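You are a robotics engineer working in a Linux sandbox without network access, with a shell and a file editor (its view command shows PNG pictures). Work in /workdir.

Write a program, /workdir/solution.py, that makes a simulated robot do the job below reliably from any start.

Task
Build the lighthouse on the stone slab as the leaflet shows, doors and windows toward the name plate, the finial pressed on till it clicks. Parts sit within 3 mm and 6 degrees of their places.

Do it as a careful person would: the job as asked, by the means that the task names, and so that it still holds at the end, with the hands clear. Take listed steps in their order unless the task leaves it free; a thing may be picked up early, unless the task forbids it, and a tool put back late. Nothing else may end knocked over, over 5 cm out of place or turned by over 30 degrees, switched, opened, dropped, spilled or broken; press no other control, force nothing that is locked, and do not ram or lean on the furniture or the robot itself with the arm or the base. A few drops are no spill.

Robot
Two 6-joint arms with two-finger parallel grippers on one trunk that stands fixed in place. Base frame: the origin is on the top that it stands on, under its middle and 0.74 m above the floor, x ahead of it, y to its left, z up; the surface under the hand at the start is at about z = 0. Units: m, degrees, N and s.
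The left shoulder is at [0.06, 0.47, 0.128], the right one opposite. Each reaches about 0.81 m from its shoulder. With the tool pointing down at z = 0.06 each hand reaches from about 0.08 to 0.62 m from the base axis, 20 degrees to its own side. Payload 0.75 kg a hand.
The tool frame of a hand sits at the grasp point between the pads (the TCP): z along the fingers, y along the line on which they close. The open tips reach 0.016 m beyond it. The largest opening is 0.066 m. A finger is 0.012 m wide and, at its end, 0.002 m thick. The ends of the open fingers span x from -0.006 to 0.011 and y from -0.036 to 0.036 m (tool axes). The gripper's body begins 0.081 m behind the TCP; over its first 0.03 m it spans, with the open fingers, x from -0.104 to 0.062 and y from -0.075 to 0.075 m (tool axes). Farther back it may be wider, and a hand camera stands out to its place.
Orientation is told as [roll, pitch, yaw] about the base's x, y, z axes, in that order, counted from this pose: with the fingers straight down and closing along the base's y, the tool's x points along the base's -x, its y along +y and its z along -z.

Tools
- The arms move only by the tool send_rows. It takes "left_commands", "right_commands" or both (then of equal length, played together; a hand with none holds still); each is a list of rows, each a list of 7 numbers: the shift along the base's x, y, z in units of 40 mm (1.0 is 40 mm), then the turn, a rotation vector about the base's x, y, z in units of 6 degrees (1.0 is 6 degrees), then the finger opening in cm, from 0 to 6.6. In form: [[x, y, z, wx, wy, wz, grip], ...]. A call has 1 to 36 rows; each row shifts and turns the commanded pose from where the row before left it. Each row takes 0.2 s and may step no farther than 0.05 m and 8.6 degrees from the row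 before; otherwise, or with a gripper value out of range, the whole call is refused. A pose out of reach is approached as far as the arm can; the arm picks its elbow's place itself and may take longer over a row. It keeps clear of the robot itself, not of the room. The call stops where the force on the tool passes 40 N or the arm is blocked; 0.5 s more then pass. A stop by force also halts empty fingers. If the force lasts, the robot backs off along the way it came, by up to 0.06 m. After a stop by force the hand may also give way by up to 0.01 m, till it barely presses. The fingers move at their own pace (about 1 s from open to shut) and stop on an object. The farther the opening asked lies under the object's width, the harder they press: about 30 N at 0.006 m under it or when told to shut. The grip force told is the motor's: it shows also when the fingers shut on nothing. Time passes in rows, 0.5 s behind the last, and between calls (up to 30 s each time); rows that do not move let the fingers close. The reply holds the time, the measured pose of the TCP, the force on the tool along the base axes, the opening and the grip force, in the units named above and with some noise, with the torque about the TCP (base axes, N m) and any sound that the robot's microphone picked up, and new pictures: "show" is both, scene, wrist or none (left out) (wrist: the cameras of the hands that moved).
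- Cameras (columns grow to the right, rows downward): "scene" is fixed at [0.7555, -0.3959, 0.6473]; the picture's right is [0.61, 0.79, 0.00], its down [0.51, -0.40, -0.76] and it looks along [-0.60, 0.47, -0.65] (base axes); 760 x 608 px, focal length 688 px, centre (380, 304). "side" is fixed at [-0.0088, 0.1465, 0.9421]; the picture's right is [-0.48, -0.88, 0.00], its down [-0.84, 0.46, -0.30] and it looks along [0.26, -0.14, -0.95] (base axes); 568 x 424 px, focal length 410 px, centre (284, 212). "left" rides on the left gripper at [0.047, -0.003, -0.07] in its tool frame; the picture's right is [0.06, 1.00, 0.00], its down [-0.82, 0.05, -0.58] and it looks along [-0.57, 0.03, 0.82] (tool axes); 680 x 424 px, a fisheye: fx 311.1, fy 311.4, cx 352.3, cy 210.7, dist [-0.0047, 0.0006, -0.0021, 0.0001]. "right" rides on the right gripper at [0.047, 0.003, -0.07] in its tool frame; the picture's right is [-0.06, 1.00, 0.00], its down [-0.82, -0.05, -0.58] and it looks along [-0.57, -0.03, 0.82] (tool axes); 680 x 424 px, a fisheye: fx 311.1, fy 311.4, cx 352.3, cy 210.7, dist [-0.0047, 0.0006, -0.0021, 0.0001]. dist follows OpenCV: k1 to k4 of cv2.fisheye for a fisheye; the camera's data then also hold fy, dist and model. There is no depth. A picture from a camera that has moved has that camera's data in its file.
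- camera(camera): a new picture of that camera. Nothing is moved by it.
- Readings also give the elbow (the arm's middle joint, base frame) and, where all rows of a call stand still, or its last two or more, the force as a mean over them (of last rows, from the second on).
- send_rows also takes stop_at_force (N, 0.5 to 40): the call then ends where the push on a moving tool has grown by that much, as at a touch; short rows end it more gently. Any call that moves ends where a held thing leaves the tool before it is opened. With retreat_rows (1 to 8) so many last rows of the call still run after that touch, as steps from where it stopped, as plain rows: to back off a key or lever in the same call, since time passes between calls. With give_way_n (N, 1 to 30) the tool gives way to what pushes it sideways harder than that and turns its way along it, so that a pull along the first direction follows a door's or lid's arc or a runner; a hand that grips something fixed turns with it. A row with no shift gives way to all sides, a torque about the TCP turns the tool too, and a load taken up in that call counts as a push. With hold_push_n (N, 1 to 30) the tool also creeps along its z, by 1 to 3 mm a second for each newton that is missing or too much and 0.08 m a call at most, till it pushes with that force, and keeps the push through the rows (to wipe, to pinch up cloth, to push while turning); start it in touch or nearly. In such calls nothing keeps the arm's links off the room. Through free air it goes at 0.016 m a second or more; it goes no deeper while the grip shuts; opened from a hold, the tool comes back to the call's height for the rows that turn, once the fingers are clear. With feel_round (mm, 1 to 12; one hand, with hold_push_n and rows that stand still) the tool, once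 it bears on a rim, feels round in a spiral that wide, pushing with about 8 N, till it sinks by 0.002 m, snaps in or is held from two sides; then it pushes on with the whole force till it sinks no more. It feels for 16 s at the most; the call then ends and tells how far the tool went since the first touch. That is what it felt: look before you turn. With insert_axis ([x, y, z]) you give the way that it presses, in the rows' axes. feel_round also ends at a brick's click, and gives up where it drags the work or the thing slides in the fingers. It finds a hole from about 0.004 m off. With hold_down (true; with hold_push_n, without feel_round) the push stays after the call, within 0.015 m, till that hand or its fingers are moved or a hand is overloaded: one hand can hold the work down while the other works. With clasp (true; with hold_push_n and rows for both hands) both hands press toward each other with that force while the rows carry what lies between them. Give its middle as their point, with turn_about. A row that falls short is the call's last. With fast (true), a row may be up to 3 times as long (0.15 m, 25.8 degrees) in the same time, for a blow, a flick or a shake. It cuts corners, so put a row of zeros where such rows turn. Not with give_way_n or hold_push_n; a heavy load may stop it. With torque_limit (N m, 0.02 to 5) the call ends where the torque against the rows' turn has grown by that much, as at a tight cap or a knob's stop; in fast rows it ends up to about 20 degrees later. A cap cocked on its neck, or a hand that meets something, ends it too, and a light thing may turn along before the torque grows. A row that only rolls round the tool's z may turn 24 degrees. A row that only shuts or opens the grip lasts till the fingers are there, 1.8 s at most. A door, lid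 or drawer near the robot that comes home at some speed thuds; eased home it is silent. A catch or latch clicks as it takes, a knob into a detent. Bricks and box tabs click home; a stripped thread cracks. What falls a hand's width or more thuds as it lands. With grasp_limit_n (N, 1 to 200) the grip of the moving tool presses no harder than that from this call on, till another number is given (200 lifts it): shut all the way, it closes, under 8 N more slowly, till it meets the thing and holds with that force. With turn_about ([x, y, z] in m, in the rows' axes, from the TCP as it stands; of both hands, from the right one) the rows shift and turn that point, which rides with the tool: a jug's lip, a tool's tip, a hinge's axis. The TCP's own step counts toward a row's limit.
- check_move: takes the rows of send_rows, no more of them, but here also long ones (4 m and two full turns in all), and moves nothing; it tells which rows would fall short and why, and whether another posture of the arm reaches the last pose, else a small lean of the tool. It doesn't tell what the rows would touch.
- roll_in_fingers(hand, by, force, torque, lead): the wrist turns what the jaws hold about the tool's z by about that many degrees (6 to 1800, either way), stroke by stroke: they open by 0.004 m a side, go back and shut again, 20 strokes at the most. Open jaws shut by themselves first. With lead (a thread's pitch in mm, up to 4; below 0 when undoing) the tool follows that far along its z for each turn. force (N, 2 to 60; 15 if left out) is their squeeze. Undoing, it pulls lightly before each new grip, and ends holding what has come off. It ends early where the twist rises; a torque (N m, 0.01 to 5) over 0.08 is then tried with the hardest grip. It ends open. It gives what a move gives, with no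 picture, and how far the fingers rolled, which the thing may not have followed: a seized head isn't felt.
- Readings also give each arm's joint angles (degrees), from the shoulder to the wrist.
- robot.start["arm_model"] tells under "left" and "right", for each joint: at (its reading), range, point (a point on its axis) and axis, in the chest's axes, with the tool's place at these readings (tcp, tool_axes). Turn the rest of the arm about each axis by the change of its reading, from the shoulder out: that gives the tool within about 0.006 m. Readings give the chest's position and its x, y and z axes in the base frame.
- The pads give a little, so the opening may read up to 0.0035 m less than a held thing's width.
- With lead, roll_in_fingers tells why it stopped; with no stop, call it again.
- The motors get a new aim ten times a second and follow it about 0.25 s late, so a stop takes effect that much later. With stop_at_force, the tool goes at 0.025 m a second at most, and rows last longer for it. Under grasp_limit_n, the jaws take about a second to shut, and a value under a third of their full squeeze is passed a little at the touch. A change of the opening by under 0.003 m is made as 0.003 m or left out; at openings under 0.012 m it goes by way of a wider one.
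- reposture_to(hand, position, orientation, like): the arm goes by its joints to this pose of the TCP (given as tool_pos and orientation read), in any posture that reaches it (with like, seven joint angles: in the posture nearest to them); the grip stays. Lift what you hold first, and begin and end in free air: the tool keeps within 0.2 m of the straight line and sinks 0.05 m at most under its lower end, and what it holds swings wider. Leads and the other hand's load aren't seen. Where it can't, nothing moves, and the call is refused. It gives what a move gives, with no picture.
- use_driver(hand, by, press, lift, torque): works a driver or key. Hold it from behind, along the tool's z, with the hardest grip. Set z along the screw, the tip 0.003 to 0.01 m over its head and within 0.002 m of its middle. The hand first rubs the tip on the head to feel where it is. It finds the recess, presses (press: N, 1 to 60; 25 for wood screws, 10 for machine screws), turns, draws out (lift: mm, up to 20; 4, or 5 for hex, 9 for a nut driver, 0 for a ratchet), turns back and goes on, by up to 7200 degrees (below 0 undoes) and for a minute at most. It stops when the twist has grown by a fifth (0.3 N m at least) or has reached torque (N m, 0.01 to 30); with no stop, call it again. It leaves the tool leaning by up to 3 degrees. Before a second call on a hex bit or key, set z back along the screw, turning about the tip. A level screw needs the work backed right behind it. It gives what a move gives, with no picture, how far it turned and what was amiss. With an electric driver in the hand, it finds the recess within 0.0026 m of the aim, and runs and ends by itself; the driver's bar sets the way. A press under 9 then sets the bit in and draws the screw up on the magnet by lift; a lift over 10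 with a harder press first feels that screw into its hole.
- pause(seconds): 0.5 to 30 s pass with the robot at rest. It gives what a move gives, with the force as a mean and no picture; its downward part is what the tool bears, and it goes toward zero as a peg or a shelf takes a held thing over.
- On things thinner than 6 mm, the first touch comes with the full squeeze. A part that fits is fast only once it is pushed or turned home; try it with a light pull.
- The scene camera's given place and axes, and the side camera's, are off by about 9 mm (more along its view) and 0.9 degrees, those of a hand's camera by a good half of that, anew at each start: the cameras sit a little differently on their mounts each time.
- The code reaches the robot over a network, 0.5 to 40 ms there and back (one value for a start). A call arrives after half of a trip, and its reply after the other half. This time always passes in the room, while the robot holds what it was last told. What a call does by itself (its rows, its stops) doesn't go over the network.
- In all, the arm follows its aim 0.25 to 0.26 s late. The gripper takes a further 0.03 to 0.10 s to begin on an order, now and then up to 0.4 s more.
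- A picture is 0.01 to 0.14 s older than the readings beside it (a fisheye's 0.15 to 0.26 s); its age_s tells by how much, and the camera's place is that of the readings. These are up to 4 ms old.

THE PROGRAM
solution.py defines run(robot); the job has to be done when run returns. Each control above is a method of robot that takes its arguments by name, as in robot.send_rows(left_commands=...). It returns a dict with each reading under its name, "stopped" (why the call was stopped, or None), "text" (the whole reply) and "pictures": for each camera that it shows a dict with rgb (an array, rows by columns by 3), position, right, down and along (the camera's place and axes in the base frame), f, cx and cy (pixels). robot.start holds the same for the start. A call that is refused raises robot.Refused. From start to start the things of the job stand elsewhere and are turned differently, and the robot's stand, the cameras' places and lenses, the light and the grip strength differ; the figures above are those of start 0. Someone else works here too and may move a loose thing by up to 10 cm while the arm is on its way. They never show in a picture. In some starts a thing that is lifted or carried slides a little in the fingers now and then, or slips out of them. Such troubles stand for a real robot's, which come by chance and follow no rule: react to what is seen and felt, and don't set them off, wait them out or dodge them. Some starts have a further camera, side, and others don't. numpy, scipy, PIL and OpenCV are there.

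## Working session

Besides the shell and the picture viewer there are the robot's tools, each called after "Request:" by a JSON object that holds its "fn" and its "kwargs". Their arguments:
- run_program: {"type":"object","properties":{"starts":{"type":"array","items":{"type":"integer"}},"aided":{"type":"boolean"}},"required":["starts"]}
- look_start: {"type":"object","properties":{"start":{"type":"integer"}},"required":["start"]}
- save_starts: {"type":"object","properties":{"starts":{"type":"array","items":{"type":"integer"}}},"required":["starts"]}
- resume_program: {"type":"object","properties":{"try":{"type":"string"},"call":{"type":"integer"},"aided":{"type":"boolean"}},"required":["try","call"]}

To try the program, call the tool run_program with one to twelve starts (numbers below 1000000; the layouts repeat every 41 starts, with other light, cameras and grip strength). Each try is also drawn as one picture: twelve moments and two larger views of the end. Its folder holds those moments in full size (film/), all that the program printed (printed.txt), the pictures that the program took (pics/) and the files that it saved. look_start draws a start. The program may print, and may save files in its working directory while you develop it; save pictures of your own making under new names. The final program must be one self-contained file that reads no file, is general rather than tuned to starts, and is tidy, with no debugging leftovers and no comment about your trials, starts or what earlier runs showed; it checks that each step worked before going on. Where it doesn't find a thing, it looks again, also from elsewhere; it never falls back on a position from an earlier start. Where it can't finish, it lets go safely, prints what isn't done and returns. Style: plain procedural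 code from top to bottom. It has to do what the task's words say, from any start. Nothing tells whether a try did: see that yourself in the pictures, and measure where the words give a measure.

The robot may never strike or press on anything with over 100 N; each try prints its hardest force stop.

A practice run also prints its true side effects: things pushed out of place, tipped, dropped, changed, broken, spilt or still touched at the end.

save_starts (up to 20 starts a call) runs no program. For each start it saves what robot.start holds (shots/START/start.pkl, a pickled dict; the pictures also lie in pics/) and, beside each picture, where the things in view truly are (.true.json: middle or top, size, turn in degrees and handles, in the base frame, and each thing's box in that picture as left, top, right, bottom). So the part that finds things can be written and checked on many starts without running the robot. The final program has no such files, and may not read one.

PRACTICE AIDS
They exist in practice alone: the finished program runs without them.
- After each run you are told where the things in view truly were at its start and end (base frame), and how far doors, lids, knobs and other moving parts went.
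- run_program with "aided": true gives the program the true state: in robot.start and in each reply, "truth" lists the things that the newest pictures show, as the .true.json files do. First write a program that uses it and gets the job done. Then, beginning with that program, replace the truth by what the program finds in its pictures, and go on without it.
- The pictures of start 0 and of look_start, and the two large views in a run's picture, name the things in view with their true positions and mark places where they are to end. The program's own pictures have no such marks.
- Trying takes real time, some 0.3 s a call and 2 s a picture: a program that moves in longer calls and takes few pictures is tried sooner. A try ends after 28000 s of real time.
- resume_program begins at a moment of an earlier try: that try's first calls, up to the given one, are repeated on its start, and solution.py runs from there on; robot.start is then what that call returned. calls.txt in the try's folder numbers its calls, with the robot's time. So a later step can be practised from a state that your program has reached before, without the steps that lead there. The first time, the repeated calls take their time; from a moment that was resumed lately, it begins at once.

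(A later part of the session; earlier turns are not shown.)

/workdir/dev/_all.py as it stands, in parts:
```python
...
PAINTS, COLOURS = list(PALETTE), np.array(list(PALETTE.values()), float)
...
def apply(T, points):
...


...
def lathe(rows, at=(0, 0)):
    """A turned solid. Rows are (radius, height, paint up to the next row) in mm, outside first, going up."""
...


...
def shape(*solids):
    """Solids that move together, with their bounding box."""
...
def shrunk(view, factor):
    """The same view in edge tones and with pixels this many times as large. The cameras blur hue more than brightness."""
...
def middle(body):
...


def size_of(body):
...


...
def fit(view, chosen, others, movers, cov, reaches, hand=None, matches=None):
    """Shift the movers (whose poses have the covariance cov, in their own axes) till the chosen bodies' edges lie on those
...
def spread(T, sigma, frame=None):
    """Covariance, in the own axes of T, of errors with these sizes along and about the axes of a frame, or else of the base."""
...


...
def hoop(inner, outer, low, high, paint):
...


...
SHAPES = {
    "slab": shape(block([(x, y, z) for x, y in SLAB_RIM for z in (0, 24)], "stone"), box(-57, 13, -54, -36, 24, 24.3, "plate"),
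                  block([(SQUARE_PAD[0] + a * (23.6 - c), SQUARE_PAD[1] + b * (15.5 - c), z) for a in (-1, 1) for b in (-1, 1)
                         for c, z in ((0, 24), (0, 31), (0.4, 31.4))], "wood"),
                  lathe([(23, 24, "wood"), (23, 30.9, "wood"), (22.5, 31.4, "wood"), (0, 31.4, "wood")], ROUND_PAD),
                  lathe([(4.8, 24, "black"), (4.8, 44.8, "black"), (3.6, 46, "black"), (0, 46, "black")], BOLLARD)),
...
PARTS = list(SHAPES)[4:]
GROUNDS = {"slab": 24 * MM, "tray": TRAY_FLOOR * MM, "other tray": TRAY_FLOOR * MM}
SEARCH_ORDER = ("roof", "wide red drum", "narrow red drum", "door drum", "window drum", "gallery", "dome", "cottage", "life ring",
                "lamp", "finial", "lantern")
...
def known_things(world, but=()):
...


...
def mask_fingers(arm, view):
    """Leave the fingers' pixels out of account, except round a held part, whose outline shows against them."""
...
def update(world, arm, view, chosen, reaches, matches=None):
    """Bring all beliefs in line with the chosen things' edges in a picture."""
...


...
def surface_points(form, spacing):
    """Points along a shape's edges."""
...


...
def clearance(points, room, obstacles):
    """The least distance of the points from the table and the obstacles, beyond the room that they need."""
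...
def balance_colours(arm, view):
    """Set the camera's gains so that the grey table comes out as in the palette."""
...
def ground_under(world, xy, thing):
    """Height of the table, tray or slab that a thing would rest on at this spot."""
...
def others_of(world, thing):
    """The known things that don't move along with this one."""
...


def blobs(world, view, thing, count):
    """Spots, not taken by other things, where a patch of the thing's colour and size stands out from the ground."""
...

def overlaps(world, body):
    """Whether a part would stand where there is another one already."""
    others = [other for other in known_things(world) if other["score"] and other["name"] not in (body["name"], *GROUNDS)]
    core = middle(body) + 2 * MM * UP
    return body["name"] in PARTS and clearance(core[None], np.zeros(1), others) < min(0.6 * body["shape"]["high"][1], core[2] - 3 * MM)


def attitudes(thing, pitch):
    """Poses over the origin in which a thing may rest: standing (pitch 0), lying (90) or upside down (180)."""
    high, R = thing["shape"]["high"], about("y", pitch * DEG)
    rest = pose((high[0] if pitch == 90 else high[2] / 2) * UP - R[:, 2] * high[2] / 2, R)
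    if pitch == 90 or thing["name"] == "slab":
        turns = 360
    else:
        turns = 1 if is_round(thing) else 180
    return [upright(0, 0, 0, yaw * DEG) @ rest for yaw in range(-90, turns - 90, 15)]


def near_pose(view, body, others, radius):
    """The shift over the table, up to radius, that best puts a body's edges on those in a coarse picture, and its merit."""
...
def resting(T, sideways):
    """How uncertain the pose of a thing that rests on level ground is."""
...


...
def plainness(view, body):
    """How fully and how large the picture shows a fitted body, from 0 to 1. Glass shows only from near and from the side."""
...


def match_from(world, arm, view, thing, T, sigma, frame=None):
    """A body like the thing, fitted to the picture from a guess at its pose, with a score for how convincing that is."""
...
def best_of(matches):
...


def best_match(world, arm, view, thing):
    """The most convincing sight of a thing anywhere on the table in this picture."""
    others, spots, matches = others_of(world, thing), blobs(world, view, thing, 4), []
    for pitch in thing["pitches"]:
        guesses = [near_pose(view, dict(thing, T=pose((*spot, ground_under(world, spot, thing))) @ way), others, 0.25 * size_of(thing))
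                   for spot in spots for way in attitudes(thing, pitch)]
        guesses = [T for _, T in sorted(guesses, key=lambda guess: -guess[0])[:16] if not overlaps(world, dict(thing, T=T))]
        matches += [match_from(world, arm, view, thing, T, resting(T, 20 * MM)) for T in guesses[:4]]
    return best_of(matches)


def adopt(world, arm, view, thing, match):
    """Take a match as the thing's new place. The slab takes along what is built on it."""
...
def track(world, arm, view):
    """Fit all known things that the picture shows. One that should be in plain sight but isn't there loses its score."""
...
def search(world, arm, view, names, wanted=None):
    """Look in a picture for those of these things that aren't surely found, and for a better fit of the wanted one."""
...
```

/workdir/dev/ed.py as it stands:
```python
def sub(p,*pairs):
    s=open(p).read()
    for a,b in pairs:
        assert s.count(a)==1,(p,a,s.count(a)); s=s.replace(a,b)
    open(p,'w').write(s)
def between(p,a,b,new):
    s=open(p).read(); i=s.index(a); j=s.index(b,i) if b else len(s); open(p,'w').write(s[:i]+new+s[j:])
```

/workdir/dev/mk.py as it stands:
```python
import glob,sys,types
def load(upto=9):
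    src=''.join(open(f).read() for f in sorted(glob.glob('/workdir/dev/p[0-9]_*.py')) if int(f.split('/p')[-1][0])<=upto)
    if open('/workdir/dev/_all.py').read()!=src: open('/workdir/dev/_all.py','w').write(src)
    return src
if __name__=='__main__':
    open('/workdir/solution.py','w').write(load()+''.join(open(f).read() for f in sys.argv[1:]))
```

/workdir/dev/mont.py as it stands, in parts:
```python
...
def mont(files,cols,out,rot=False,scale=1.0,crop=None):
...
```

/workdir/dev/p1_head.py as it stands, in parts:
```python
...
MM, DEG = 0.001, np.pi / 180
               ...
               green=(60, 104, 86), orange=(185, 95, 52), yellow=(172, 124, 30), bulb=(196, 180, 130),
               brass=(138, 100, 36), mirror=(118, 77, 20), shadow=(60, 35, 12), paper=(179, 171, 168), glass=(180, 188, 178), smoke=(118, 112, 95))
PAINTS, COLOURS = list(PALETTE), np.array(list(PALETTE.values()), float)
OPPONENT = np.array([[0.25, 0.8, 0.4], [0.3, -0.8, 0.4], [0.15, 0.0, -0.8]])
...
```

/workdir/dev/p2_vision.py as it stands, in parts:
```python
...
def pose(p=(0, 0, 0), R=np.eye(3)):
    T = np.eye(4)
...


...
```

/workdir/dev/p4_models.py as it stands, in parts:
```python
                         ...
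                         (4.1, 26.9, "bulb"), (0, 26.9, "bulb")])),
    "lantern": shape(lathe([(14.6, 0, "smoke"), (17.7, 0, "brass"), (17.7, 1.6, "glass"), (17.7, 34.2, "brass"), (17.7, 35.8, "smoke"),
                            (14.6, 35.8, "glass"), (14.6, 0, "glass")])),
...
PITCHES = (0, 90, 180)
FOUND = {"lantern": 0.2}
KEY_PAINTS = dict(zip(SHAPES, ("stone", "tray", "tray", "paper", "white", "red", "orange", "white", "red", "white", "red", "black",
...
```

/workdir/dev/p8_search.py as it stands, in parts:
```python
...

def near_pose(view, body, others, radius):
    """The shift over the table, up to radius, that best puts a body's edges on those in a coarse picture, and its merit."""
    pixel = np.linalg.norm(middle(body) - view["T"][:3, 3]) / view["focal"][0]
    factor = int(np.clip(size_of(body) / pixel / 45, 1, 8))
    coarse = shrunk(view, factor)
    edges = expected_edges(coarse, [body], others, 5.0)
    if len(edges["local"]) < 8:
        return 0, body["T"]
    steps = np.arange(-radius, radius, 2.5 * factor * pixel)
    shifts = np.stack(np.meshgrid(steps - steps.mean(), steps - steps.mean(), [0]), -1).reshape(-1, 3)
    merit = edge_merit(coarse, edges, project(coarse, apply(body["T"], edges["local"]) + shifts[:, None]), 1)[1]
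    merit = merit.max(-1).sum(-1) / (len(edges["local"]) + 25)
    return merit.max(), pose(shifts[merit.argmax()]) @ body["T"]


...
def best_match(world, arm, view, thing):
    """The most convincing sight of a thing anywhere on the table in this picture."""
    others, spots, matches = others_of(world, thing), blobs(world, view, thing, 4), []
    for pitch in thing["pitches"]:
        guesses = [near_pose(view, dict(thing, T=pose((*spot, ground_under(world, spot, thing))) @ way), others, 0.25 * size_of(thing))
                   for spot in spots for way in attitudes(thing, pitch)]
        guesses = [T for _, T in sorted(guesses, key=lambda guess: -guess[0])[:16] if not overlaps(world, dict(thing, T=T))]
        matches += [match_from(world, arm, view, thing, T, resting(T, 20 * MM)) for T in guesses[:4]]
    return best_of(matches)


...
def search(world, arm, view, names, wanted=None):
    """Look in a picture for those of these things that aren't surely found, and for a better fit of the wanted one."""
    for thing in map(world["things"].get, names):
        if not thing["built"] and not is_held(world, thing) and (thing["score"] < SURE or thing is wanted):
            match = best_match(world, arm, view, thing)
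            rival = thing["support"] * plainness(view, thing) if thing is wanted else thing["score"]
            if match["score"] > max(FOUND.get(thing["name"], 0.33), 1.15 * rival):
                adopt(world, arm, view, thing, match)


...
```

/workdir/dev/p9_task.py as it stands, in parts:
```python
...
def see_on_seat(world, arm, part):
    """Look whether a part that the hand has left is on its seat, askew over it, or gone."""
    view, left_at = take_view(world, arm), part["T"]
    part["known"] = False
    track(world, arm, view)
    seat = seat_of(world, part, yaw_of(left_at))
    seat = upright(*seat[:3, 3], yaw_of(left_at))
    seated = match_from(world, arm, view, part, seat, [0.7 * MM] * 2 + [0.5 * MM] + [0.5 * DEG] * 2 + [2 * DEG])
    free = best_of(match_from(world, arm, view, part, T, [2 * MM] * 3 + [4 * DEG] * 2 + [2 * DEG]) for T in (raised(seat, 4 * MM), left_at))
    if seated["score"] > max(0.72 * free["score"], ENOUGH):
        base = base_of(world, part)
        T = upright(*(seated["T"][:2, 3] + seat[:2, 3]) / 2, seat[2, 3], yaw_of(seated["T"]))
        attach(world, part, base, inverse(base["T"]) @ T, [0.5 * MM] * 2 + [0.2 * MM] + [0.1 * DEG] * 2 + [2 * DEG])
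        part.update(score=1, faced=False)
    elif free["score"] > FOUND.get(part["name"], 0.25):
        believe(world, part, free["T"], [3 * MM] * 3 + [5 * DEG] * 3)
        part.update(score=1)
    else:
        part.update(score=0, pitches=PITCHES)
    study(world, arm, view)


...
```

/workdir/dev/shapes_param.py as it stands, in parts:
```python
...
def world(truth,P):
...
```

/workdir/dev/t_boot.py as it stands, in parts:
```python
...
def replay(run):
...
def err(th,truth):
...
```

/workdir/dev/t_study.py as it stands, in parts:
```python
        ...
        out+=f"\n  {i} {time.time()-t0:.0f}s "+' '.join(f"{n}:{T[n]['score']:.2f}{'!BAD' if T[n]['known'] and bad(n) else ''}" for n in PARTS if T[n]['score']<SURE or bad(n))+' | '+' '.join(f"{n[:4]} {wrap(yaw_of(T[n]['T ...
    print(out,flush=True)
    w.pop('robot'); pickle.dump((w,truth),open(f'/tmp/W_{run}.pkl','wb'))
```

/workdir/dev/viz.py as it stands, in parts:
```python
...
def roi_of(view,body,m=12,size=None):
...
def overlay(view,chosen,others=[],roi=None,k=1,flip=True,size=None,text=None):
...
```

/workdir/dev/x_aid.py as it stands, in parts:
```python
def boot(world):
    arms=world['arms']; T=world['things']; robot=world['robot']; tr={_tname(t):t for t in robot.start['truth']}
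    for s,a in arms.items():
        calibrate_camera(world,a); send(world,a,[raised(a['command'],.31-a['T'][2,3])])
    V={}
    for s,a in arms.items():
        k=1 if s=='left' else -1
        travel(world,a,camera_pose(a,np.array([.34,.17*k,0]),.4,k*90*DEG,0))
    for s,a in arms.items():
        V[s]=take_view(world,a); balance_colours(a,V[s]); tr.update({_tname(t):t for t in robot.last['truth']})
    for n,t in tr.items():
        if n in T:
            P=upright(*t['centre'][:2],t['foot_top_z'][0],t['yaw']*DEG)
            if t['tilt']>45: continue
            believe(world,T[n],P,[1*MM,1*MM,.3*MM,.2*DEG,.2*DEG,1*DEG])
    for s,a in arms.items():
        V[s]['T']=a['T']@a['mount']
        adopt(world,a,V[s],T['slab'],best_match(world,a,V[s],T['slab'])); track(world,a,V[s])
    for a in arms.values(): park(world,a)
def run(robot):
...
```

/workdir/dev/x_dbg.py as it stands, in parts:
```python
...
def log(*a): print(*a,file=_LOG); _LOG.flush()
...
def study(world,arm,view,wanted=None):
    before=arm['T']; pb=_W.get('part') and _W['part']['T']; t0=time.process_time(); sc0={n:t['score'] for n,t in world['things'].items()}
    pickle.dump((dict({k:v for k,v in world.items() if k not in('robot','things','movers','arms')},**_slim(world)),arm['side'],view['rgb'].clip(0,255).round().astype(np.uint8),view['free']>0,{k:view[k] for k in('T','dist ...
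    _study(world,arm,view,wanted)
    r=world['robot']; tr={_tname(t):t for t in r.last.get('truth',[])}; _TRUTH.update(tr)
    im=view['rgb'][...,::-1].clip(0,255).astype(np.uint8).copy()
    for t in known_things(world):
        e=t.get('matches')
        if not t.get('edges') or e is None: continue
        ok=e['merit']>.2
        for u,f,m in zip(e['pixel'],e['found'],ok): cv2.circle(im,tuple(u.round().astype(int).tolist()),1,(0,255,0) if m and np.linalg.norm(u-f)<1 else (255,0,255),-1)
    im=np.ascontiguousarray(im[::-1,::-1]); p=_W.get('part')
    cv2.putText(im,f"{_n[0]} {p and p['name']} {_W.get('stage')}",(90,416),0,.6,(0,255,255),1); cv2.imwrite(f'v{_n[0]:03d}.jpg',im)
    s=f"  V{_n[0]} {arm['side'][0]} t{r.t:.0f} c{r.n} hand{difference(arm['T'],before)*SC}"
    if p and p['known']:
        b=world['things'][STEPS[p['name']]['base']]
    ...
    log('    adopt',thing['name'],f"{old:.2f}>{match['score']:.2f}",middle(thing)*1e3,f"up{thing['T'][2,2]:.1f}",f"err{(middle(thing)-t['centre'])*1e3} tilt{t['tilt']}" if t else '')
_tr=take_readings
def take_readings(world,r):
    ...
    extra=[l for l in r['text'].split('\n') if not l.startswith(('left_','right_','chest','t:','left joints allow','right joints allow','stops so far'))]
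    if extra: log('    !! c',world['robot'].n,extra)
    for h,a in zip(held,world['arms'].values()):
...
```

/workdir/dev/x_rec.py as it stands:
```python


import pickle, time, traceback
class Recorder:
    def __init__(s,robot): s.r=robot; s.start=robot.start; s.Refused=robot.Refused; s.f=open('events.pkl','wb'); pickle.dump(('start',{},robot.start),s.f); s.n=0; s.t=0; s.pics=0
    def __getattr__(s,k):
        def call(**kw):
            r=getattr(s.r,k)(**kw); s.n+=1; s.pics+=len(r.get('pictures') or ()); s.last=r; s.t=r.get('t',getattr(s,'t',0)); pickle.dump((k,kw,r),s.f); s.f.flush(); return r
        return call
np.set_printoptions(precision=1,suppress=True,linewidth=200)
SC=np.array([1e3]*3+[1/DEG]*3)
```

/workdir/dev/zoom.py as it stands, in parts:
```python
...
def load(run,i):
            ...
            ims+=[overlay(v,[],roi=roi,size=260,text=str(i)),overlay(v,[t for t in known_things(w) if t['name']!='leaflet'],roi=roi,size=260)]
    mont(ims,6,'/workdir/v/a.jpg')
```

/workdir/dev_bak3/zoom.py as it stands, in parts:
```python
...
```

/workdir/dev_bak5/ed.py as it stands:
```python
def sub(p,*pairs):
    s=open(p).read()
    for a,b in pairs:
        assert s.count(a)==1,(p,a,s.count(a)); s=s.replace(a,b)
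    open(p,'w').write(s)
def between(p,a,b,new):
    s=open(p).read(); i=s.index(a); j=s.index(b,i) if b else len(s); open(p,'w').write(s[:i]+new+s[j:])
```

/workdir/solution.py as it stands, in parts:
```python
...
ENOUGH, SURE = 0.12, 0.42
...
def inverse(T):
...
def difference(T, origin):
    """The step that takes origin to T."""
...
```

```bash
cd /workdir/dev; export OMP_NUM_THREADS=1; cat > t_small.py <<'E'
from t_boot import *
import _all
ims=[]
for run in sys.argv[1:]:
    W,truth=pickle.load(open(f'/tmp/W_{run}.pkl','rb')); out=run
    for i,(w,a,v,truth) in enumerate(replay(run)):
        T=w['things']
        if i<2:
            balance_colours(a,v); track(w,a,v); search(w,a,v,GROUNDS); T['leaflet'].update(T=W['things']['leaflet']['T'],known=True)
        else: track(w,a,v)
        search(w,a,v,SEARCH_ORDER[:-3])
        if i in(1,5,6,7):
            out+=f'\n {i}'
            for n in('lamp','finial','lantern'):
                m=best_match(w,a,v,T[n]); off=err(T['slab'],truth)[:2]
                if m['score']: out+=f" | {n} {m['support']:.2f}/{m['edges']} pl {plainness(v,m):.2f} {'ok' if np.abs(err(m,truth)[:2]-off).max()<12 else 'XX'}"
                if m['score'] and (n=='lamp' and i in(1,6) or n=='lantern' and i==1): ims+=[overlay(v,[],roi=roi_of(v,m,size=32),size=200),overlay(v,[m],others_of(w,m),roi=roi_of(v,m,size=32),size=200)]
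    print(out)
mont(ims,6,'/workdir/v/a.jpg')
E
python3 t_small.py 012_start18 012_start34 012_start4 012_start22
```

```text
012_start18
 1 | lamp 0.26/107 pl 0.90 XX | finial 0.41/68 pl 0.70 XX | lantern 0.24/113 pl 0.40 XX
 5 | lamp 0.11/104 pl 1.00 XX | finial 0.56/57 pl 0.64 XX | lantern 0.37/136 pl 0.36 ok
 6 | lamp 0.53/106 pl 1.00 ok | finial 0.59/61 pl 1.00 ok | lantern 0.16/118 pl 1.00 ok
 7 | lamp 0.61/106 pl 1.00 ok | finial 0.66/60 pl 1.00 ok | lantern 0.25/134 pl 1.00 ok
012_start34
 1 | lamp 0.59/114 pl 0.91 ok | finial 0.36/56 pl 0.66 XX | lantern 0.40/62 pl 0.60 XX
 5 | lamp 0.43/63 pl 1.00 ok | finial 0.64/50 pl 0.55 ok | lantern 0.37/136 pl 0.31 ok
 6 | lamp 0.56/98 pl 1.00 ok | finial 0.61/59 pl 0.98 ok | lantern 0.17/96 pl 1.00 ok
 7 | lamp 0.48/94 pl 1.00 ok | finial 0.64/55 pl 0.92 ok | lantern 0.28/134 pl 1.00 ok
012_start4
 1 | lamp 0.20/110 pl 0.90 XX | finial 0.47/62 pl 0.71 XX | lantern 0.26/132 pl 0.36 XX
 5 | lamp 0.15/106 pl 0.85 XX | finial 0.36/47 pl 0.71 ok | lantern 0.36/136 pl 0.35 ok
 6 | lamp 0.53/106 pl 1.00 ok | finial 0.34/65 pl 1.00 XX | lantern 0.15/71 pl 0.77 ok
 7 | lamp 0.57/108 pl 1.00 ok | finial 0.65/54 pl 0.90 ok | lantern 0.26/136 pl 1.00 ok
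012_start22
 1 | lamp 0.20/107 pl 0.79 XX | finial 0.52/63 pl 0.62 XX | lantern 0.26/115 pl 0.34 XX
 5 | lamp 0.14/106 pl 0.81 XX | finial 0.61/56 pl 0.65 ok | lantern 0.33/136 pl 0.34 ok
 6 | lamp 0.51/107 pl 1.00 ok | finial 0.54/59 pl 0.98 ok | lantern 0.19/66 pl 1.00 XX
 7 | lamp 0.52/106 pl 1.00 ok | finial 0.66/56 pl 0.93 ok | lantern 0.24/141 pl 1.00 ok
```

View /workdir/v/a.jpg

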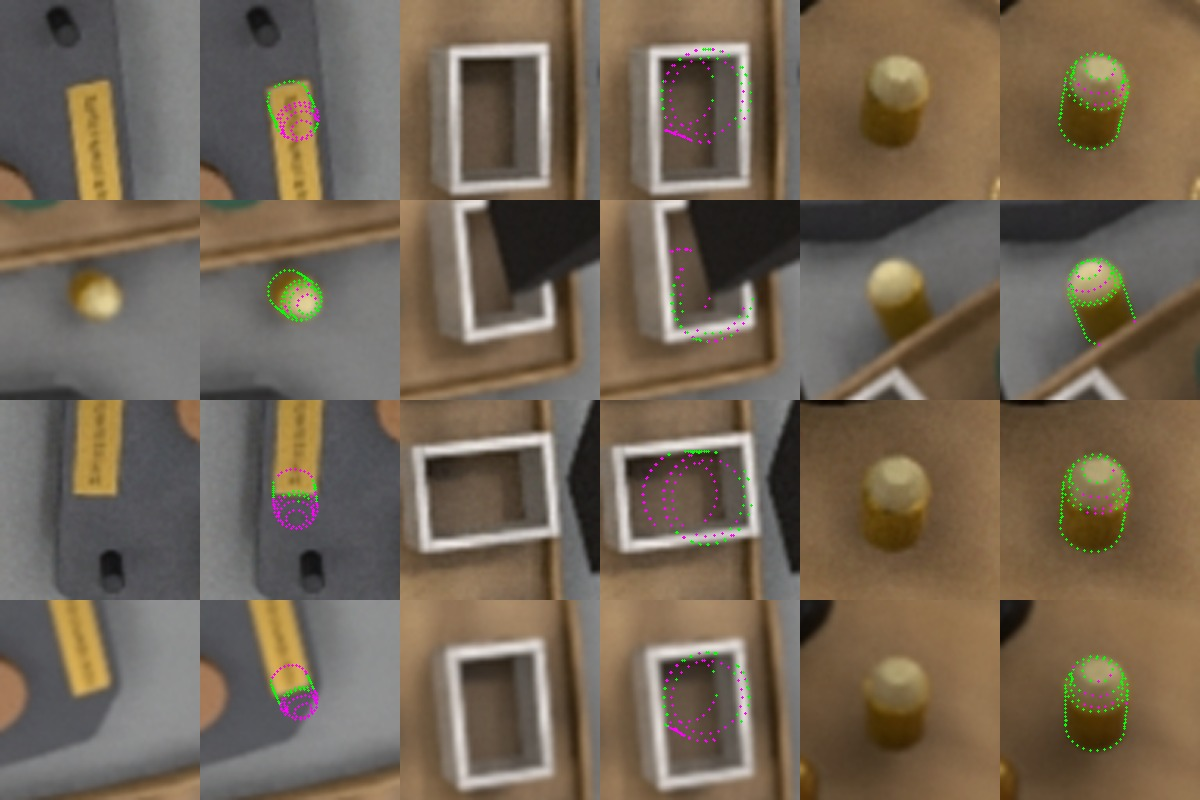

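```bash
cd /workdir/dev; export OMP_NUM_THREADS=1; cat > t_lan.py <<'E'
from zoom import *
C=[c for c in pickle.load(open('/tmp/set/cases.pkl','rb')) if c[1]=='lantern']; rng=np.random.default_rng(1); ims=[]
for kind,k in(('rest',6),('held',3),('built',3)):
    s=sorted([c for c in C if c[2]==kind],key=lambda c:c[3])
    for c in [s[i] for i in np.linspace(0,len(s)*.7,k).astype(int)]:
        w,side,rgb,free,v=pickle.load(open(f'/tmp/set/{c[0]}.pkl','rb')); v=dict(v,rgb=np.float32(rgb),levels={},fingers=[]); arm=w['arms'][side]; mask_fingers(arm,v)
        t=w['things']['lantern']; t['shape']=SHAPES['lantern']; m=match_from(w,arm,v,t,t['T'],[.7*MM]*3+[DEG]*3); roi=roi_of(v,m,m=-4)
        ims+=[overlay(v,[],roi=roi,size=260,text=f"{c[0][9:]} {m['support']:.2f}"),overlay(v,[m],others_of(w,m),roi=roi,size=260)]
mont(ims,6,'/workdir/v/a.jpg')
E
python3 t_lan.py
```

```text
(no output)
```

View /workdir/v/a.jpg

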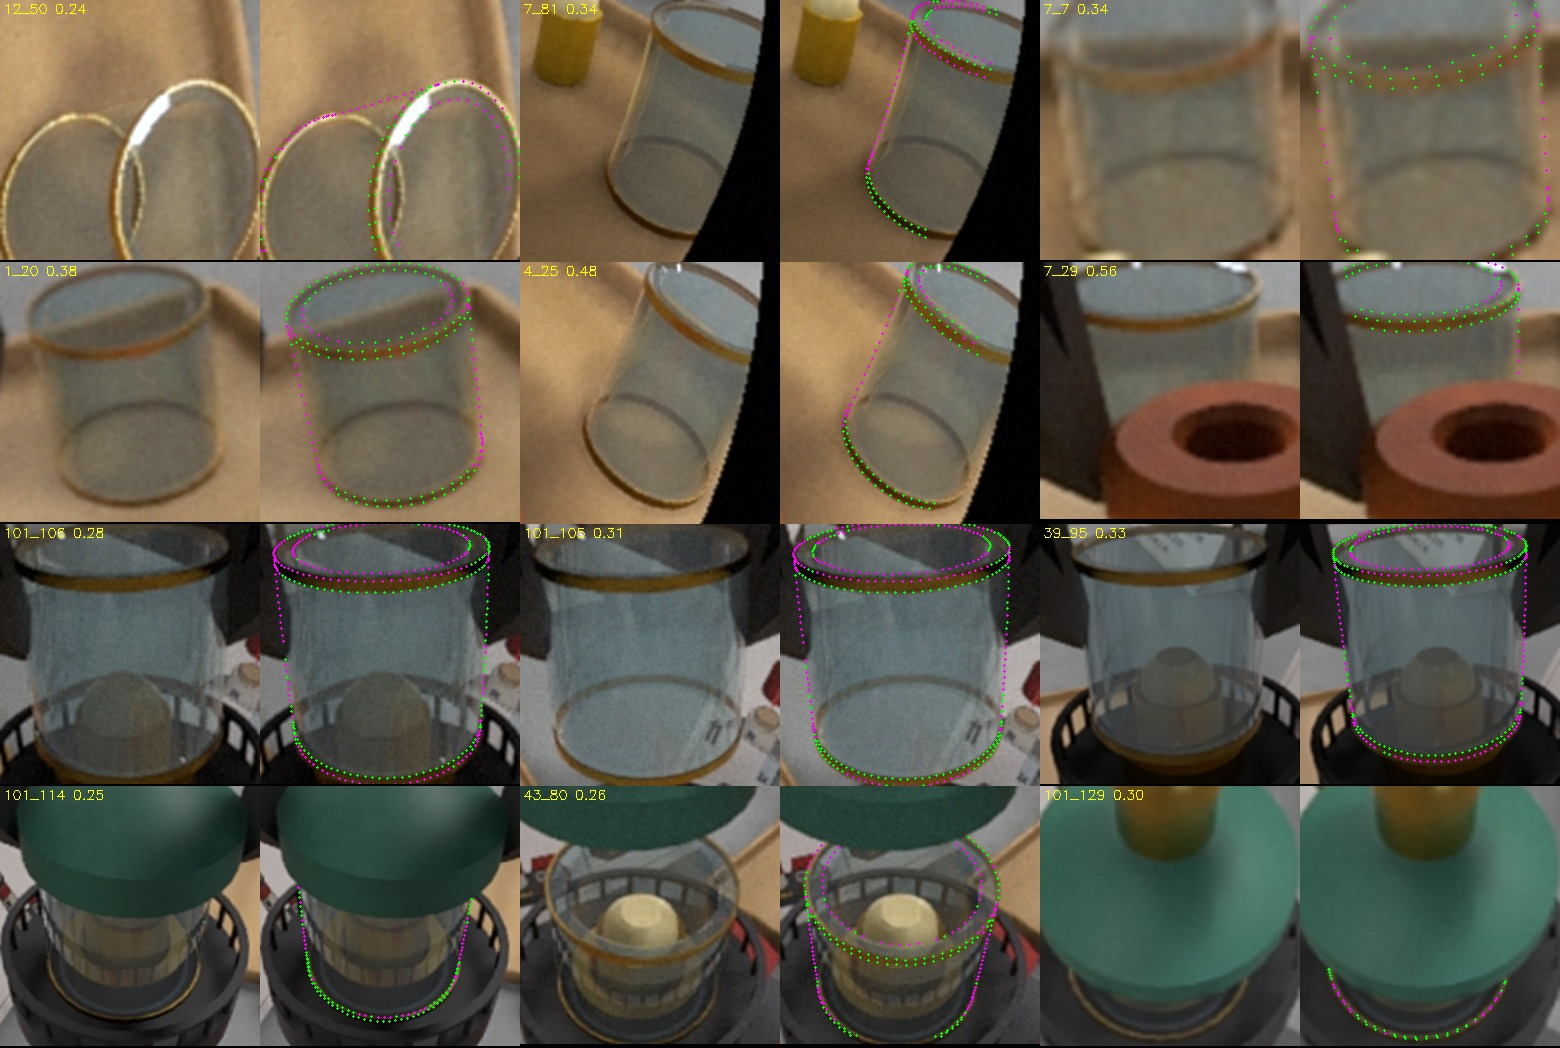

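```bash
cd /workdir/dev; export OMP_NUM_THREADS=1; python3 - <<'E'
from ed import *
between('p8_search.py','def overlaps','def attitudes','''def overlaps(world, body):
    """Whether a part would reach into another one."""
    others = [other for other in known_things(world) if other["score"] and other["name"] not in (body["name"], *GROUNDS)]
    points = np.vstack([apply(body["T"], surface_points(body["shape"], 6 * MM)), middle(body)])
    points = np.vstack([points, (points + middle(body)) / 2])
    return body["name"] in PARTS and clearance(points[points[:, 2] > 0], np.zeros((points[:, 2] > 0).sum()), others) < -1.7 * MM


''')
sub('p8_search.py',('''    return best_of(matches)


def adopt''','''    return best_of(match for match in matches if not overlaps(world, match))


def adopt'''),('''[:16] if not overlaps(world, dict(thing, T=T))]''','''[:10] if not overlaps(world, dict(thing, T=T))]'''))
E
cat > t_lan2.py <<'E'
from zoom import *
import _all
def hp(p,i=17.2): return hoop(i,17.7,0,1.6,p),hoop(i,17.7,34.2,35.8,p)
V=dict(old=SHAPES['lantern'],rings=shape(*hp('brass')),ringsm=shape(*hp('mirror')),thick=shape(*hp('brass',16.8)),
 core=shape(*hp('brass'),lathe([(14.6,0,'smoke'),(14.6,35.8,'smoke'),(14,35.8,'smoke'),(14,0,'smoke')])),
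 coreg=shape(*hp('brass'),lathe([(14.6,0,'glass'),(14.6,35.8,'glass'),(14,35.8,'glass'),(14,0,'glass')])))
C=[c for c in pickle.load(open('/tmp/set/cases.pkl','rb')) if c[1]=='lantern']
for name in sys.argv[1:]:
    R={k:[] for k in('rest','held','built','found','false')}
    for c in C[::3]:
        w,side,rgb,free,v=pickle.load(open(f'/tmp/set/{c[0]}.pkl','rb')); v=dict(v,rgb=np.float32(rgb),levels={},fingers=[]); arm=w['arms'][side]; mask_fingers(arm,v)
        t=w['things']['lantern']; t['shape']=V[name]; m=match_from(w,arm,v,t,t['T'],[.7*MM]*3+[DEG]*3); R[c[2]].append(m['support'])
        if c[2]=='rest':
            b=best_match(w,arm,v,t); R['found'].append(b['score'] if b['score'] and np.linalg.norm(middle(b)-middle(t))<.005 else 0)
            w['things']['dummy']=dict(t,name='dummy',shape=SHAPES['lantern'],score=1); R['false'].append(best_match(w,arm,v,t)['score'])
    print(name,*[f"{k} {' '.join('%.2f'%x for x in np.quantile(x,[0,.1,.5,.9,1]))} |" for k,x in R.items()])
E
echo old rings ringsm thick core coreg | xargs -P2 -n1 python3 t_lan2.py
```

```text
old rest 0.27 0.32 0.40 0.53 0.57 | held 0.30 0.31 0.32 0.40 0.45 | built 0.25 0.26 0.28 0.33 0.34 | found 0.00 0.28 0.36 0.51 0.56 | false 0.01 0.01 0.03 0.11 0.29 |
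rings rest 0.23 0.33 0.43 0.61 0.65 | held 0.21 0.24 0.31 0.33 0.36 | built 0.11 0.14 0.42 0.45 0.73 | found 0.00 0.00 0.40 0.60 0.64 | false 0.01 0.01 0.05 0.13 0.34 |
ringsm rest 0.26 0.31 0.41 0.54 0.60 | held 0.22 0.23 0.30 0.33 0.37 | built 0.09 0.13 0.29 0.39 0.61 | found 0.00 0.00 0.36 0.51 0.60 | false 0.00 0.01 0.03 0.10 0.32 |
thick rest 0.25 0.29 0.39 0.59 0.65 | held 0.22 0.23 0.28 0.31 0.35 | built 0.08 0.11 0.34 0.37 0.66 | found 0.00 0.00 0.34 0.51 0.64 | false 0.00 0.01 0.04 0.12 0.33 |
core rest 0.25 0.32 0.42 0.54 0.57 | held 0.22 0.22 0.25 0.34 0.44 | built 0.23 0.26 0.34 0.42 0.63 | found 0.00 0.24 0.38 0.51 0.55 | false 0.00 0.01 0.03 0.13 0.31 |
coreg rest 0.26 0.33 0.46 0.59 0.62 | held 0.22 0.22 0.26 0.34 0.42 | built 0.28 0.29 0.34 0.40 0.63 | found 0.00 0.22 0.42 0.55 0.62 | false 0.01 0.01 0.03 0.11 0.28 |
```

```bash
cd /workdir/dev; export OMP_NUM_THREADS=1; python3 - <<'E'
from ed import *
sub('p4_models.py',('FOUND = {"lantern": 0.2}','FOUND = {"lantern": 0.21, "finial": 0.4}'))
sub('p8_search.py',('FOUND.get(thing["name"], 0.33)','FOUND.get(thing["name"], 0.35)'))
sub('p9_task.py',('elif free["score"] > FOUND.get(part["name"], 0.25):','elif free["score"] > 1.5 * ENOUGH:'))
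sub('x_dbg.py',("; _TRUTH.update(tr)\n","""
    for n,t in tr.items():
        o=_TRUTH.get(n)
        if o and np.linalg.norm(np.subtract(t['centre'],o['centre']))>.004 and not (n==_W.get('part',{}).get('name') and _W.get('stage') not in('close_on','look_at')): log('    !! MOVED',n,np.array(o['centre'])*1e3,np.array(t['centre'])*1e3,'tilt',t['tilt'],'since V',o['v'])
        t['v']=_n[0]
    if arm['holds'] is not None and arm['holds']['name'] in tr:
        g=apply(inverse(arm['tool']),tr[arm['holds']['name']]['centre'])
    _TRUTH.update(tr)
"""),("""    if arm['holds'] is not None and arm['holds']['name'] in tr:
        g=apply(inverse(arm['tool']),tr[arm['holds']['name']]['centre'])
""",""),
("    if extra: log('    !! c',world['robot'].n,extra)","    if extra: log('    !! c',world['robot'].n,[e[:70] for e in extra])"),
("_tr=take_readings","""_cl=check_load
def check_load(world,arm,view):
    b=arm['holds']['T']; _cl(world,arm,view)
    if arm['holds']['T'] is not b: log('    !! SLID',arm['holds']['name'],difference(arm['holds']['T'],b)*SC)
_tr=take_readings"""))
sub('x_rec.py',("s.f=open('events.pkl','wb'); pickle.dump(('start',{},robot.start),s.f); ",""),(" pickle.dump((k,kw,r),s.f); s.f.flush();",""))
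E
cat > sm.sh <<'E'
#!/bin/bash
for d in /workdir/runs/$1*; do echo "== ${d##*/} $(grep -c '^  V' $d/log.txt) views; $(head -1 $d/printed.txt | cut -c1-100)"; awk '/^  V[0-9]/{v=$1} /LOST|!!|=> False|Traceback|Error|detour/{ if ($0 ~ /heard: snap/) next; s=$0; if (s ~ /LOST/) sub(/.*\[.LOST/,"LOST",s); gsub(/  +/," ",s); print v, s}' $d/log.txt | cut -c1-${2:-130} | head -${3:-14}; done
E
ls -d ../runs/011* ../runs/012* | sed 's/.*\///' | xargs -P2 -n1 python3 t_study.py 2>&1 | grep '^0\|BAD\|^  9' | cut -c1-120; cd ..; python3 dev/mk.py dev/x_rec.py dev/x_dbg.py; python3 -m pyflakes solution.py 2>/dev/null | head
```

```text
012_start0
  9 1s lantern:0.26 | door -1
011_start12
  9 1s lantern:0.26 | door -0
012_start17
  9 1s lantern:0.28 | door -0
012_start18
  9 1s lantern:0.25 | door -0
012_start22
  5 3s lamp:0.00 lantern:0.00 finial:0.40!BAD | door -0
  9 1s lantern:0.25 | door -0
012_start34
  9 1s lantern:0.27 | door -0
012_start39
  9 1s lantern:0.00 | door -0
012_start4
  9 1s lantern:0.00 | door -1
012_start7
  9 1s lantern:0.27 | door 1
```

```bash
cd /workdir/dev; export OMP_NUM_THREADS=1; cat > t_x.py <<'E'
from t_boot import *
ims=[]
for run in('012_start39','012_start4','012_start22'):
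    W,truth=pickle.load(open(f'/tmp/W_{run}.pkl','rb'))
    for i,(w,a,v,truth) in enumerate(replay(run)):
        T=w['things']
        if i<2: balance_colours(a,v); track(w,a,v); search(w,a,v,GROUNDS); T['leaflet'].update(T=W['things']['leaflet']['T'],known=True)
        else: track(w,a,v)
        search(w,a,v,SEARCH_ORDER[:-1])
        if i in(6,7):
            t=T['lantern']; c=truth['lantern']['centre'][:2]+err(T['slab'],truth)[:2]/1e3; others=others_of(w,t); out=f'{run} {i}'
            for spot in blobs(w,v,t,6):
                g=near_pose(v,dict(t,T=pose((*spot,.005))),others,.25*size_of(t)); m=match_from(w,a,v,t,g[1],resting(g[1],.02))
                out+=f" | {np.linalg.norm(spot-c)*1e3:.0f}>{np.linalg.norm(g[1][:2,3]-c)*1e3:.0f} {m['support']:.2f} {int(overlaps(w,dict(t,T=g[1])))}{int(overlaps(w,m))}"
            m=match_from(w,a,v,t,pose((*c,.005)),resting(pose(),.02)); print(out,'true',round(m['support'],2)); roi=roi_of(v,m,size=45); ims+=[overlay(v,[],roi=roi,size=260),overlay(v,[m],others,roi=roi,size=260)]
        if i==7: break
mont(ims,6,'/workdir/v/a.jpg')
E
python3 t_x.py
```

```text
012_start39 6 | 17>3 0.16 00 | 15>3 0.16 00 | 409>424 0.13 00 | 405>399 0.19 00 | 537>550 0.03 00 | 155>154 0.09 00 true 0.17
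012_start39 7 | 22>35 0.11 00 | 322>338 0.23 00 | 346>345 0.16 00 | 330>325 0.17 00 | 392>397 0.21 00 | 446>442 0.23 00 true 0.28
012_start4 6 | 17>2 0.14 00 | 15>3 0.14 00 | 624>637 0.13 00 | 707>713 0.04 00 | 396>383 0.18 00 | 399>384 0.06 00 true 0.14
012_start4 7 | 19>5 0.26 00 | 10>2 0.26 00 | 319>318 0.31 00 | 470>470 0.22 00 | 201>195 0.09 00 | 353>369 0.23 00 true 0.25
012_start22 6 | 20>6 0.19 00 | 395>380 0.11 00 | 191>194 0.18 10 | 155>148 0.08 00 | 153>152 0.10 11 | 173>167 0.18 01 true 0.19
012_start22 7 | 21>4 0.25 00 | 11>2 0.24 00 | 172>167 0.19 10 | 211>207 0.20 00 | 256>254 0.04 00 | 159>142 0.19 11 true 0.24
```

View /workdir/v/a.jpg

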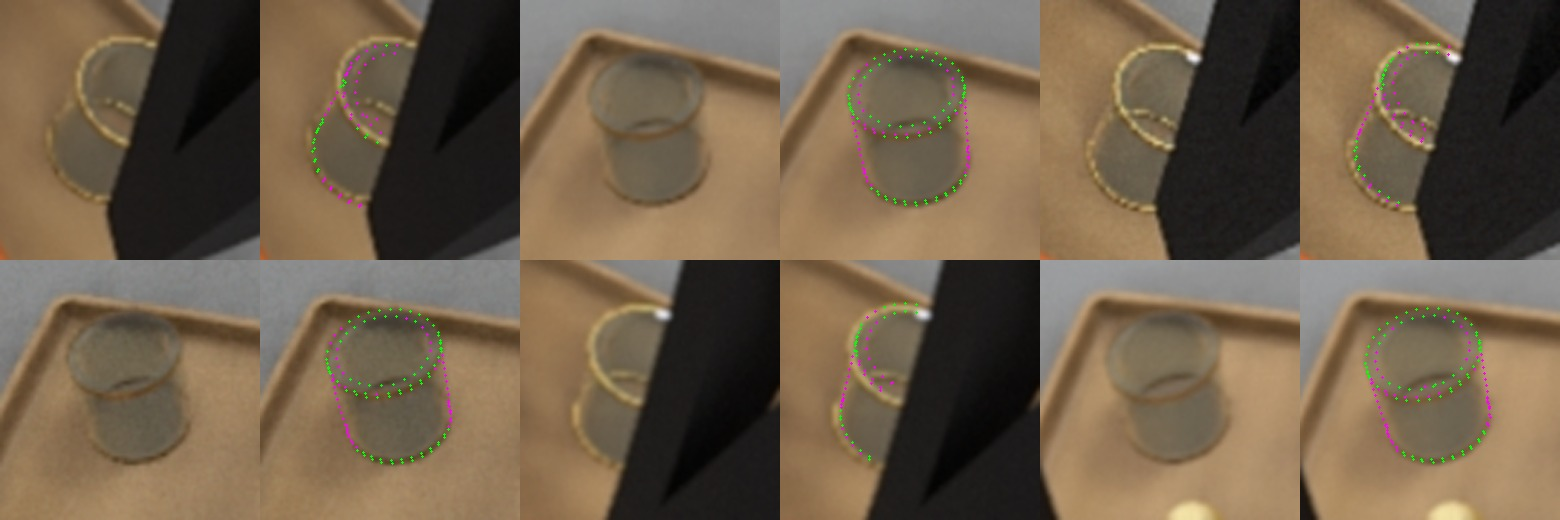

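```bash
cd /workdir/dev; export OMP_NUM_THREADS=1; cat > t_lan3.py <<'E'
from t_boot import *
import _all,os,copy
if not os.path.exists('/tmp/lan.pkl'):
    D=[]
    def keep(w,a,v,T,kind):
        w=dict(cov=w['cov'].copy(),things={n:{k:x for k,x in t.items() if k!='matches'} for n,t in w['things'].items()})
        D.append((w,dict(a,holds=None),dict({k:v[k] for k in('T','dist','focal','centre','fingers')},rgb=np.uint8(v['rgb'].clip(0,255)),free=v['free']>0),T,kind))
    for run in('012_start39','012_start4','012_start22','012_start7','012_start17','011_start12','012_start0'):
        W,truth=pickle.load(open(f'/tmp/W_{run}.pkl','rb'))
        for i,(w,a,v,truth) in enumerate(replay(run)):
            T=w['things']
            if i<2: balance_colours(a,v); track(w,a,v); search(w,a,v,GROUNDS); T['leaflet'].update(T=W['things']['leaflet']['T'],known=True)
            else: track(w,a,v)
            search(w,a,v,SEARCH_ORDER[:-2]); t=T['lantern']; c=truth['lantern']['centre'][:2]+err(T['dome'],truth)[:2]/1e3
            if i>1:
                m=match_from(w,a,v,t,pose((*c,.005)),resting(pose(),.001))
                if plainness(v,m)>.5: keep(w,a,v,m['T'],'steep')
    C=[c for c in pickle.load(open('/tmp/set/cases.pkl','rb')) if c[1]=='lantern']
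    for c in [c for c in C if c[2]=='rest'][::10]+[c for c in C if c[2]!='rest'][::4]:
        w,side,rgb,free,v=pickle.load(open(f'/tmp/set/{c[0]}.pkl','rb')); v=dict(v,rgb=np.float32(rgb),levels={},fingers=[]); arm=w['arms'][side]; mask_fingers(arm,v); keep(w,arm,v,w['things']['lantern']['T'],c[2])
    pickle.dump(D,open('/tmp/lan.pkl','wb'))
D=pickle.load(open('/tmp/lan.pkl','rb'))
for w,a,v,T,k in D:
    rgb=v['rgb']; v.update(rgb=np.float32(rgb),free=np.float32(v['free']),levels={}); shrunk(v,1); v['rgb']=rgb
_all.PAINTS+=['g1','g2','g3','g4','g5']; _all.COLOURS=np.vstack([_all.COLOURS,np.zeros((5,3))])
def ev(x,show=False):
    rh,rr,ri=x[:3]; _all.COLOURS[-5:]=np.exp(x[3:].reshape(5,3)@[[1,1,1],[1,0,-1],[0,1,0]]).clip(0,400)
    form=shape(lathe([(ri,0,'g2'),(17.7,0,'g3'),(17.7,1.6,'g4'),(rr,1.6,'g5'),(rh,1.6,'g1'),(rh,34.2,'g5'),(17.7,34.2,'g3'),(17.7,35.8,'g4'),(rr,35.8,'g5'),(ri,35.8,'g2'),(ri,0,'g2')])); R={}
    for w,a,v,T,k in D:
        b=dict(w['things']['lantern'],shape=form,T=T); fit(v,[b],others_of(w,b),[b],spread(T,[.5*MM]*3+[.5*DEG]*3),(2,)); R.setdefault(k,[]).append(b['support'])
    if show: print(x[:3].round(2),_all.COLOURS[-5:].round().tolist(),*[f"\n  {k} {len(r)} {' '.join('%.2f'%q for q in np.quantile(r,[0,.2,.5]))}" for k,r in R.items()],flush=True)
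    return np.mean([np.mean(1/np.array(r)) for r in R.values()]+[np.mean(1/np.array(R['steep']))])
def enc(c): l=np.log(c); return [(l[0]+l[2])/2,(l[0]-l[2])/2,l[1]-(l[0]+l[2])/2]
x=np.r_[16.3,17.1,14.6,enc((180,180,165)),enc((180,180,165)),enc((138,100,36)),enc((160,130,70)),enc((118,112,95))]; s=np.r_[.4,.2,.5,[.12,.06,.02]*5]
rng=np.random.default_rng(int(sys.argv[1])); best=ev(x,True); t0=time.time()
while time.time()-t0<330:
    y=x+s*rng.normal(size=len(x))*(rng.random(len(x))<.3); y[1]=min(y[1],17.6); y[0]=min(y[0],y[1]-.05); y[2]=min(y[2],y[0]-.1)
    if (f:=ev(y))<best: best,x=f,y
print(ev(x,True))
E
timeout 570 python3 t_lan3.py 0
```

```text
[16.3 17.1 14.6] [[180.0, 180.0, 165.0], [180.0, 180.0, 165.0], [138.0, 100.0, 36.0], [160.0, 130.0, 70.0], [118.0, 112.0, 95.0]] 
  steep 13 0.12 0.24 0.31 
  rest 13 0.36 0.40 0.48 
  held 6 0.27 0.29 0.37 
  built 8 0.25 0.30 0.43
[14.4 16.9 13. ] [[147.0, 129.0, 109.0], [163.0, 167.0, 145.0], [125.0, 77.0, 25.0], [134.0, 109.0, 74.0], [98.0, 89.0, 75.0]] 
  steep 13 0.24 0.31 0.45 
  rest 13 0.42 0.45 0.52 
  held 6 0.30 0.30 0.36 
  built 8 0.25 0.28 0.41
2.562307652247101
```

```bash
cd /workdir/dev; export OMP_NUM_THREADS=1; python3 - <<'E'
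from ed import *
sub('p1_head.py',("paper=(179, 171, 168), glass=(180, 188, 178), smoke=(118, 112, 95))","paper=(179, 171, 168),\n               glass=(147, 130, 110), haze=(163, 167, 145), smoke=(118, 112, 95), rim=(125, 77, 25), glint=(134, 109, 74))"))
between('p4_models.py','    "lantern": shape','    "dome"','''    "lantern": shape(lathe([(13.2, 0, "haze"), (17.7, 0, "rim"), (17.7, 1.6, "glint"), (16.9, 1.6, "smoke"), (14.6, 1.6, "glass"),
                            (14.6, 34.2, "smoke"), (17.7, 34.2, "rim"), (17.7, 35.8, "glint"), (16.9, 35.8, "smoke"),
                            (13.2, 35.8, "haze"), (13.2, 0, "haze")])),
''')
sub('p4_models.py',('"lantern": 0.21','"lantern": 0.26'))
E
ls -d ../runs/011* ../runs/012* | sed 's/.*\///' | xargs -P2 -n1 python3 t_study.py 2>&1 | grep '^0\|BAD\|^  [79]' | cut -c1-120 | tr '\n' ' '; cd ..; python3 dev/mk.py dev/x_rec.py dev/x_dbg.py
```

```text
012_start0   7 1s lantern:0.40 | door -1   9 1s lantern:0.40 | door -1 011_start12   7 1s lantern:0.00 |    9 1s lantern:0.00 | door -0 012_start17   7 1s lantern:0.41 | door 0   9 1s lantern:0.41 | door -0 012_start18   7 1s lantern:0.41 | door -0   9 1s lantern:0.41 | door -0 012_start22   5 3s lamp:0.00 lantern:0.00 finial:0.40!BAD | door -0   7 1s lantern:0.36 | door -0   9 1s lantern:0.36 | door -0 012_start34   7 1s lantern:0.40 | door 0   9 1s lantern:0.40 | door -0 012_start39   7 1s lantern:0.00 | door -0   9 1s lantern:0.00 | door -0 012_start4   7 2s lantern:0.00 | door -1   9 1s lantern:0.00 | door -1 012_start7   7 2s lantern:0.40 | door 1   9 1s lantern:0.40 | door 1 
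```

```bash
cd /workdir/dev; export OMP_NUM_THREADS=1; python3 - <<'E' > t_x.py
s=open('t_study.py').read()
s=s.replace("        off=err(T['slab'],truth)[:2]\n","""        off=err(T['slab'],truth)[:2]
        t=T['lantern']; c=truth['lantern']['centre'][:2]+off/1e3; others=others_of(w,t); o=f'{run} {i}'
        m=match_from(w,a,v,t,pose((*c,.005)),resting(pose(),.003))
        if plainness(v,m)>.6:
            o+=f" true {m['support']:.2f} {plainness(v,m):.2f} ov{overlaps(w,m)} leaf {err(T['leaflet'],truth)}"
            for spot in blobs(w,v,t,6):
                g=near_pose(v,dict(t,T=pose((*spot,ground_under(w,spot,t)))),others,.25*size_of(t)); m=match_from(w,a,v,t,g[1],resting(g[1],.02))
                o+=f" | {np.linalg.norm(spot-c)*1e3:.0f}>{np.linalg.norm(g[1][:2,3]-c)*1e3:.0f} z{g[1][2,3]*1e3:.0f} {m['support']:.2f}"
            print(o)
""").replace("    print(out,flush=True)\n","")
print(s)
E
echo 012_start39 012_start4 011_start12 | xargs -P2 -n1 python3 t_x.py
```

```text
012_start4 6 true 0.26 0.84 ovFalse leaf [ 9.1 -2.7 -0.5  1.8] | 17>2 z5 0.28 | 14>4 z5 0.28 | 624>638 z5 0.16 | 396>398 z0 0.05 | 396>395 z0 0.18 | 707>694 z0 0.21
012_start4 7 true 0.40 1.00 ovFalse leaf [ 9.1 -2.7 -0.5  1.8] | 22>35 z5 0.11 | 319>331 z0 0.40 | 471>486 z0 0.32 | 201>194 z5 0.11 | 331>339 z0 0.36 | 354>365 z0 0.18
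012_start39 6 true 0.27 0.75 ovFalse leaf [ 1.7 -2.9 -0.5  0.6] | 16>3 z5 0.28 | 16>4 z5 0.28 | 410>412 z0 0.05 | 405>411 z0 0.19 | 526>541 z5 0.04 | 155>153 z5 0.11
012_start39 7 true 0.40 1.00 ovFalse leaf [ 1.7 -2.9 -0.5  0.6] | 22>8 z5 0.40 | 322>329 z0 0.23 | 345>349 z0 0.30 | 329>337 z0 0.20 | 174>180 z5 0.20 | 390>399 z0 0.32
011_start12 3 true 0.41 1.00 ovFalse leaf [-11.1  -2.3  -0.5   3.3] | 20>5 z5 0.41 | 148>157 z5 0.14 | 95>93 z5 0.12 | 167>178 z5 0.10 | 183>181 z5 0.27 | 207>204 z5 0.10
011_start12 4 true 0.25 0.98 ovFalse leaf [-11.1  -2.3  -0.5   3.3] | 22>27 z5 0.12 | 11>2 z5 0.25 | 148>146 z5 0.09 | 156>157 z5 0.09 | 66>74 z5 0.09 | 154>160 z5 0.10
```

```bash
cd /workdir/dev; export OMP_NUM_THREADS=1; python3 - <<'E'
from ed import *
sub('p8_search.py',('''    others, spots, matches = others_of(world, thing), blobs(world, view, thing, 4), []
''','''    others, spots, matches = others_of(world, thing), blobs(world, view, thing, 4), []
    radius = size_of(thing) * (0.45 if thing["name"] == "lantern" else 0.25)
'''),("others, 0.25 * size_of(thing))","others, radius)"))
sub('p4_models.py',('"lantern": 0.26','"lantern": 0.3'))
E
ls -d ../runs/011* ../runs/012* | sed 's/.*\///' | xargs -P2 -n1 python3 t_study.py 2>&1 | grep '^0\|BAD\|^  [79]' | cut -c1-120 | tr '\n' ' '; cd ..; python3 dev/mk.py dev/x_rec.py dev/x_dbg.py
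```

```text
012_start0   7 1s lantern:0.40 | door -1   9 1s lantern:0.40 | door -1 011_start12   7 1s lantern:0.41 |    9 1s lantern:0.41 | door -0 012_start17   7 2s lantern:0.41 | door 0   9 1s lantern:0.41 | door -0 012_start18   7 2s lantern:0.42 | door -0   9 1s lantern:0.42 | door -0 012_start22   5 4s lamp:0.00 lantern:0.00 finial:0.40!BAD | door -0   7 2s lantern:0.37 | door -0   9 1s lantern:0.37 | door -0 012_start34   7 2s lantern:0.40 | door 0   9 1s lantern:0.40 | door -0 012_start4   7 3s lantern:0.40 | door -1   9 1s lantern:0.40 | door -1 012_start39   7 2s lantern:0.40 | door -0   9 1s lantern:0.40 | door -0 012_start7   7 3s lantern:0.40 | door 1   9 1s lantern:0.40 | door 1 
```

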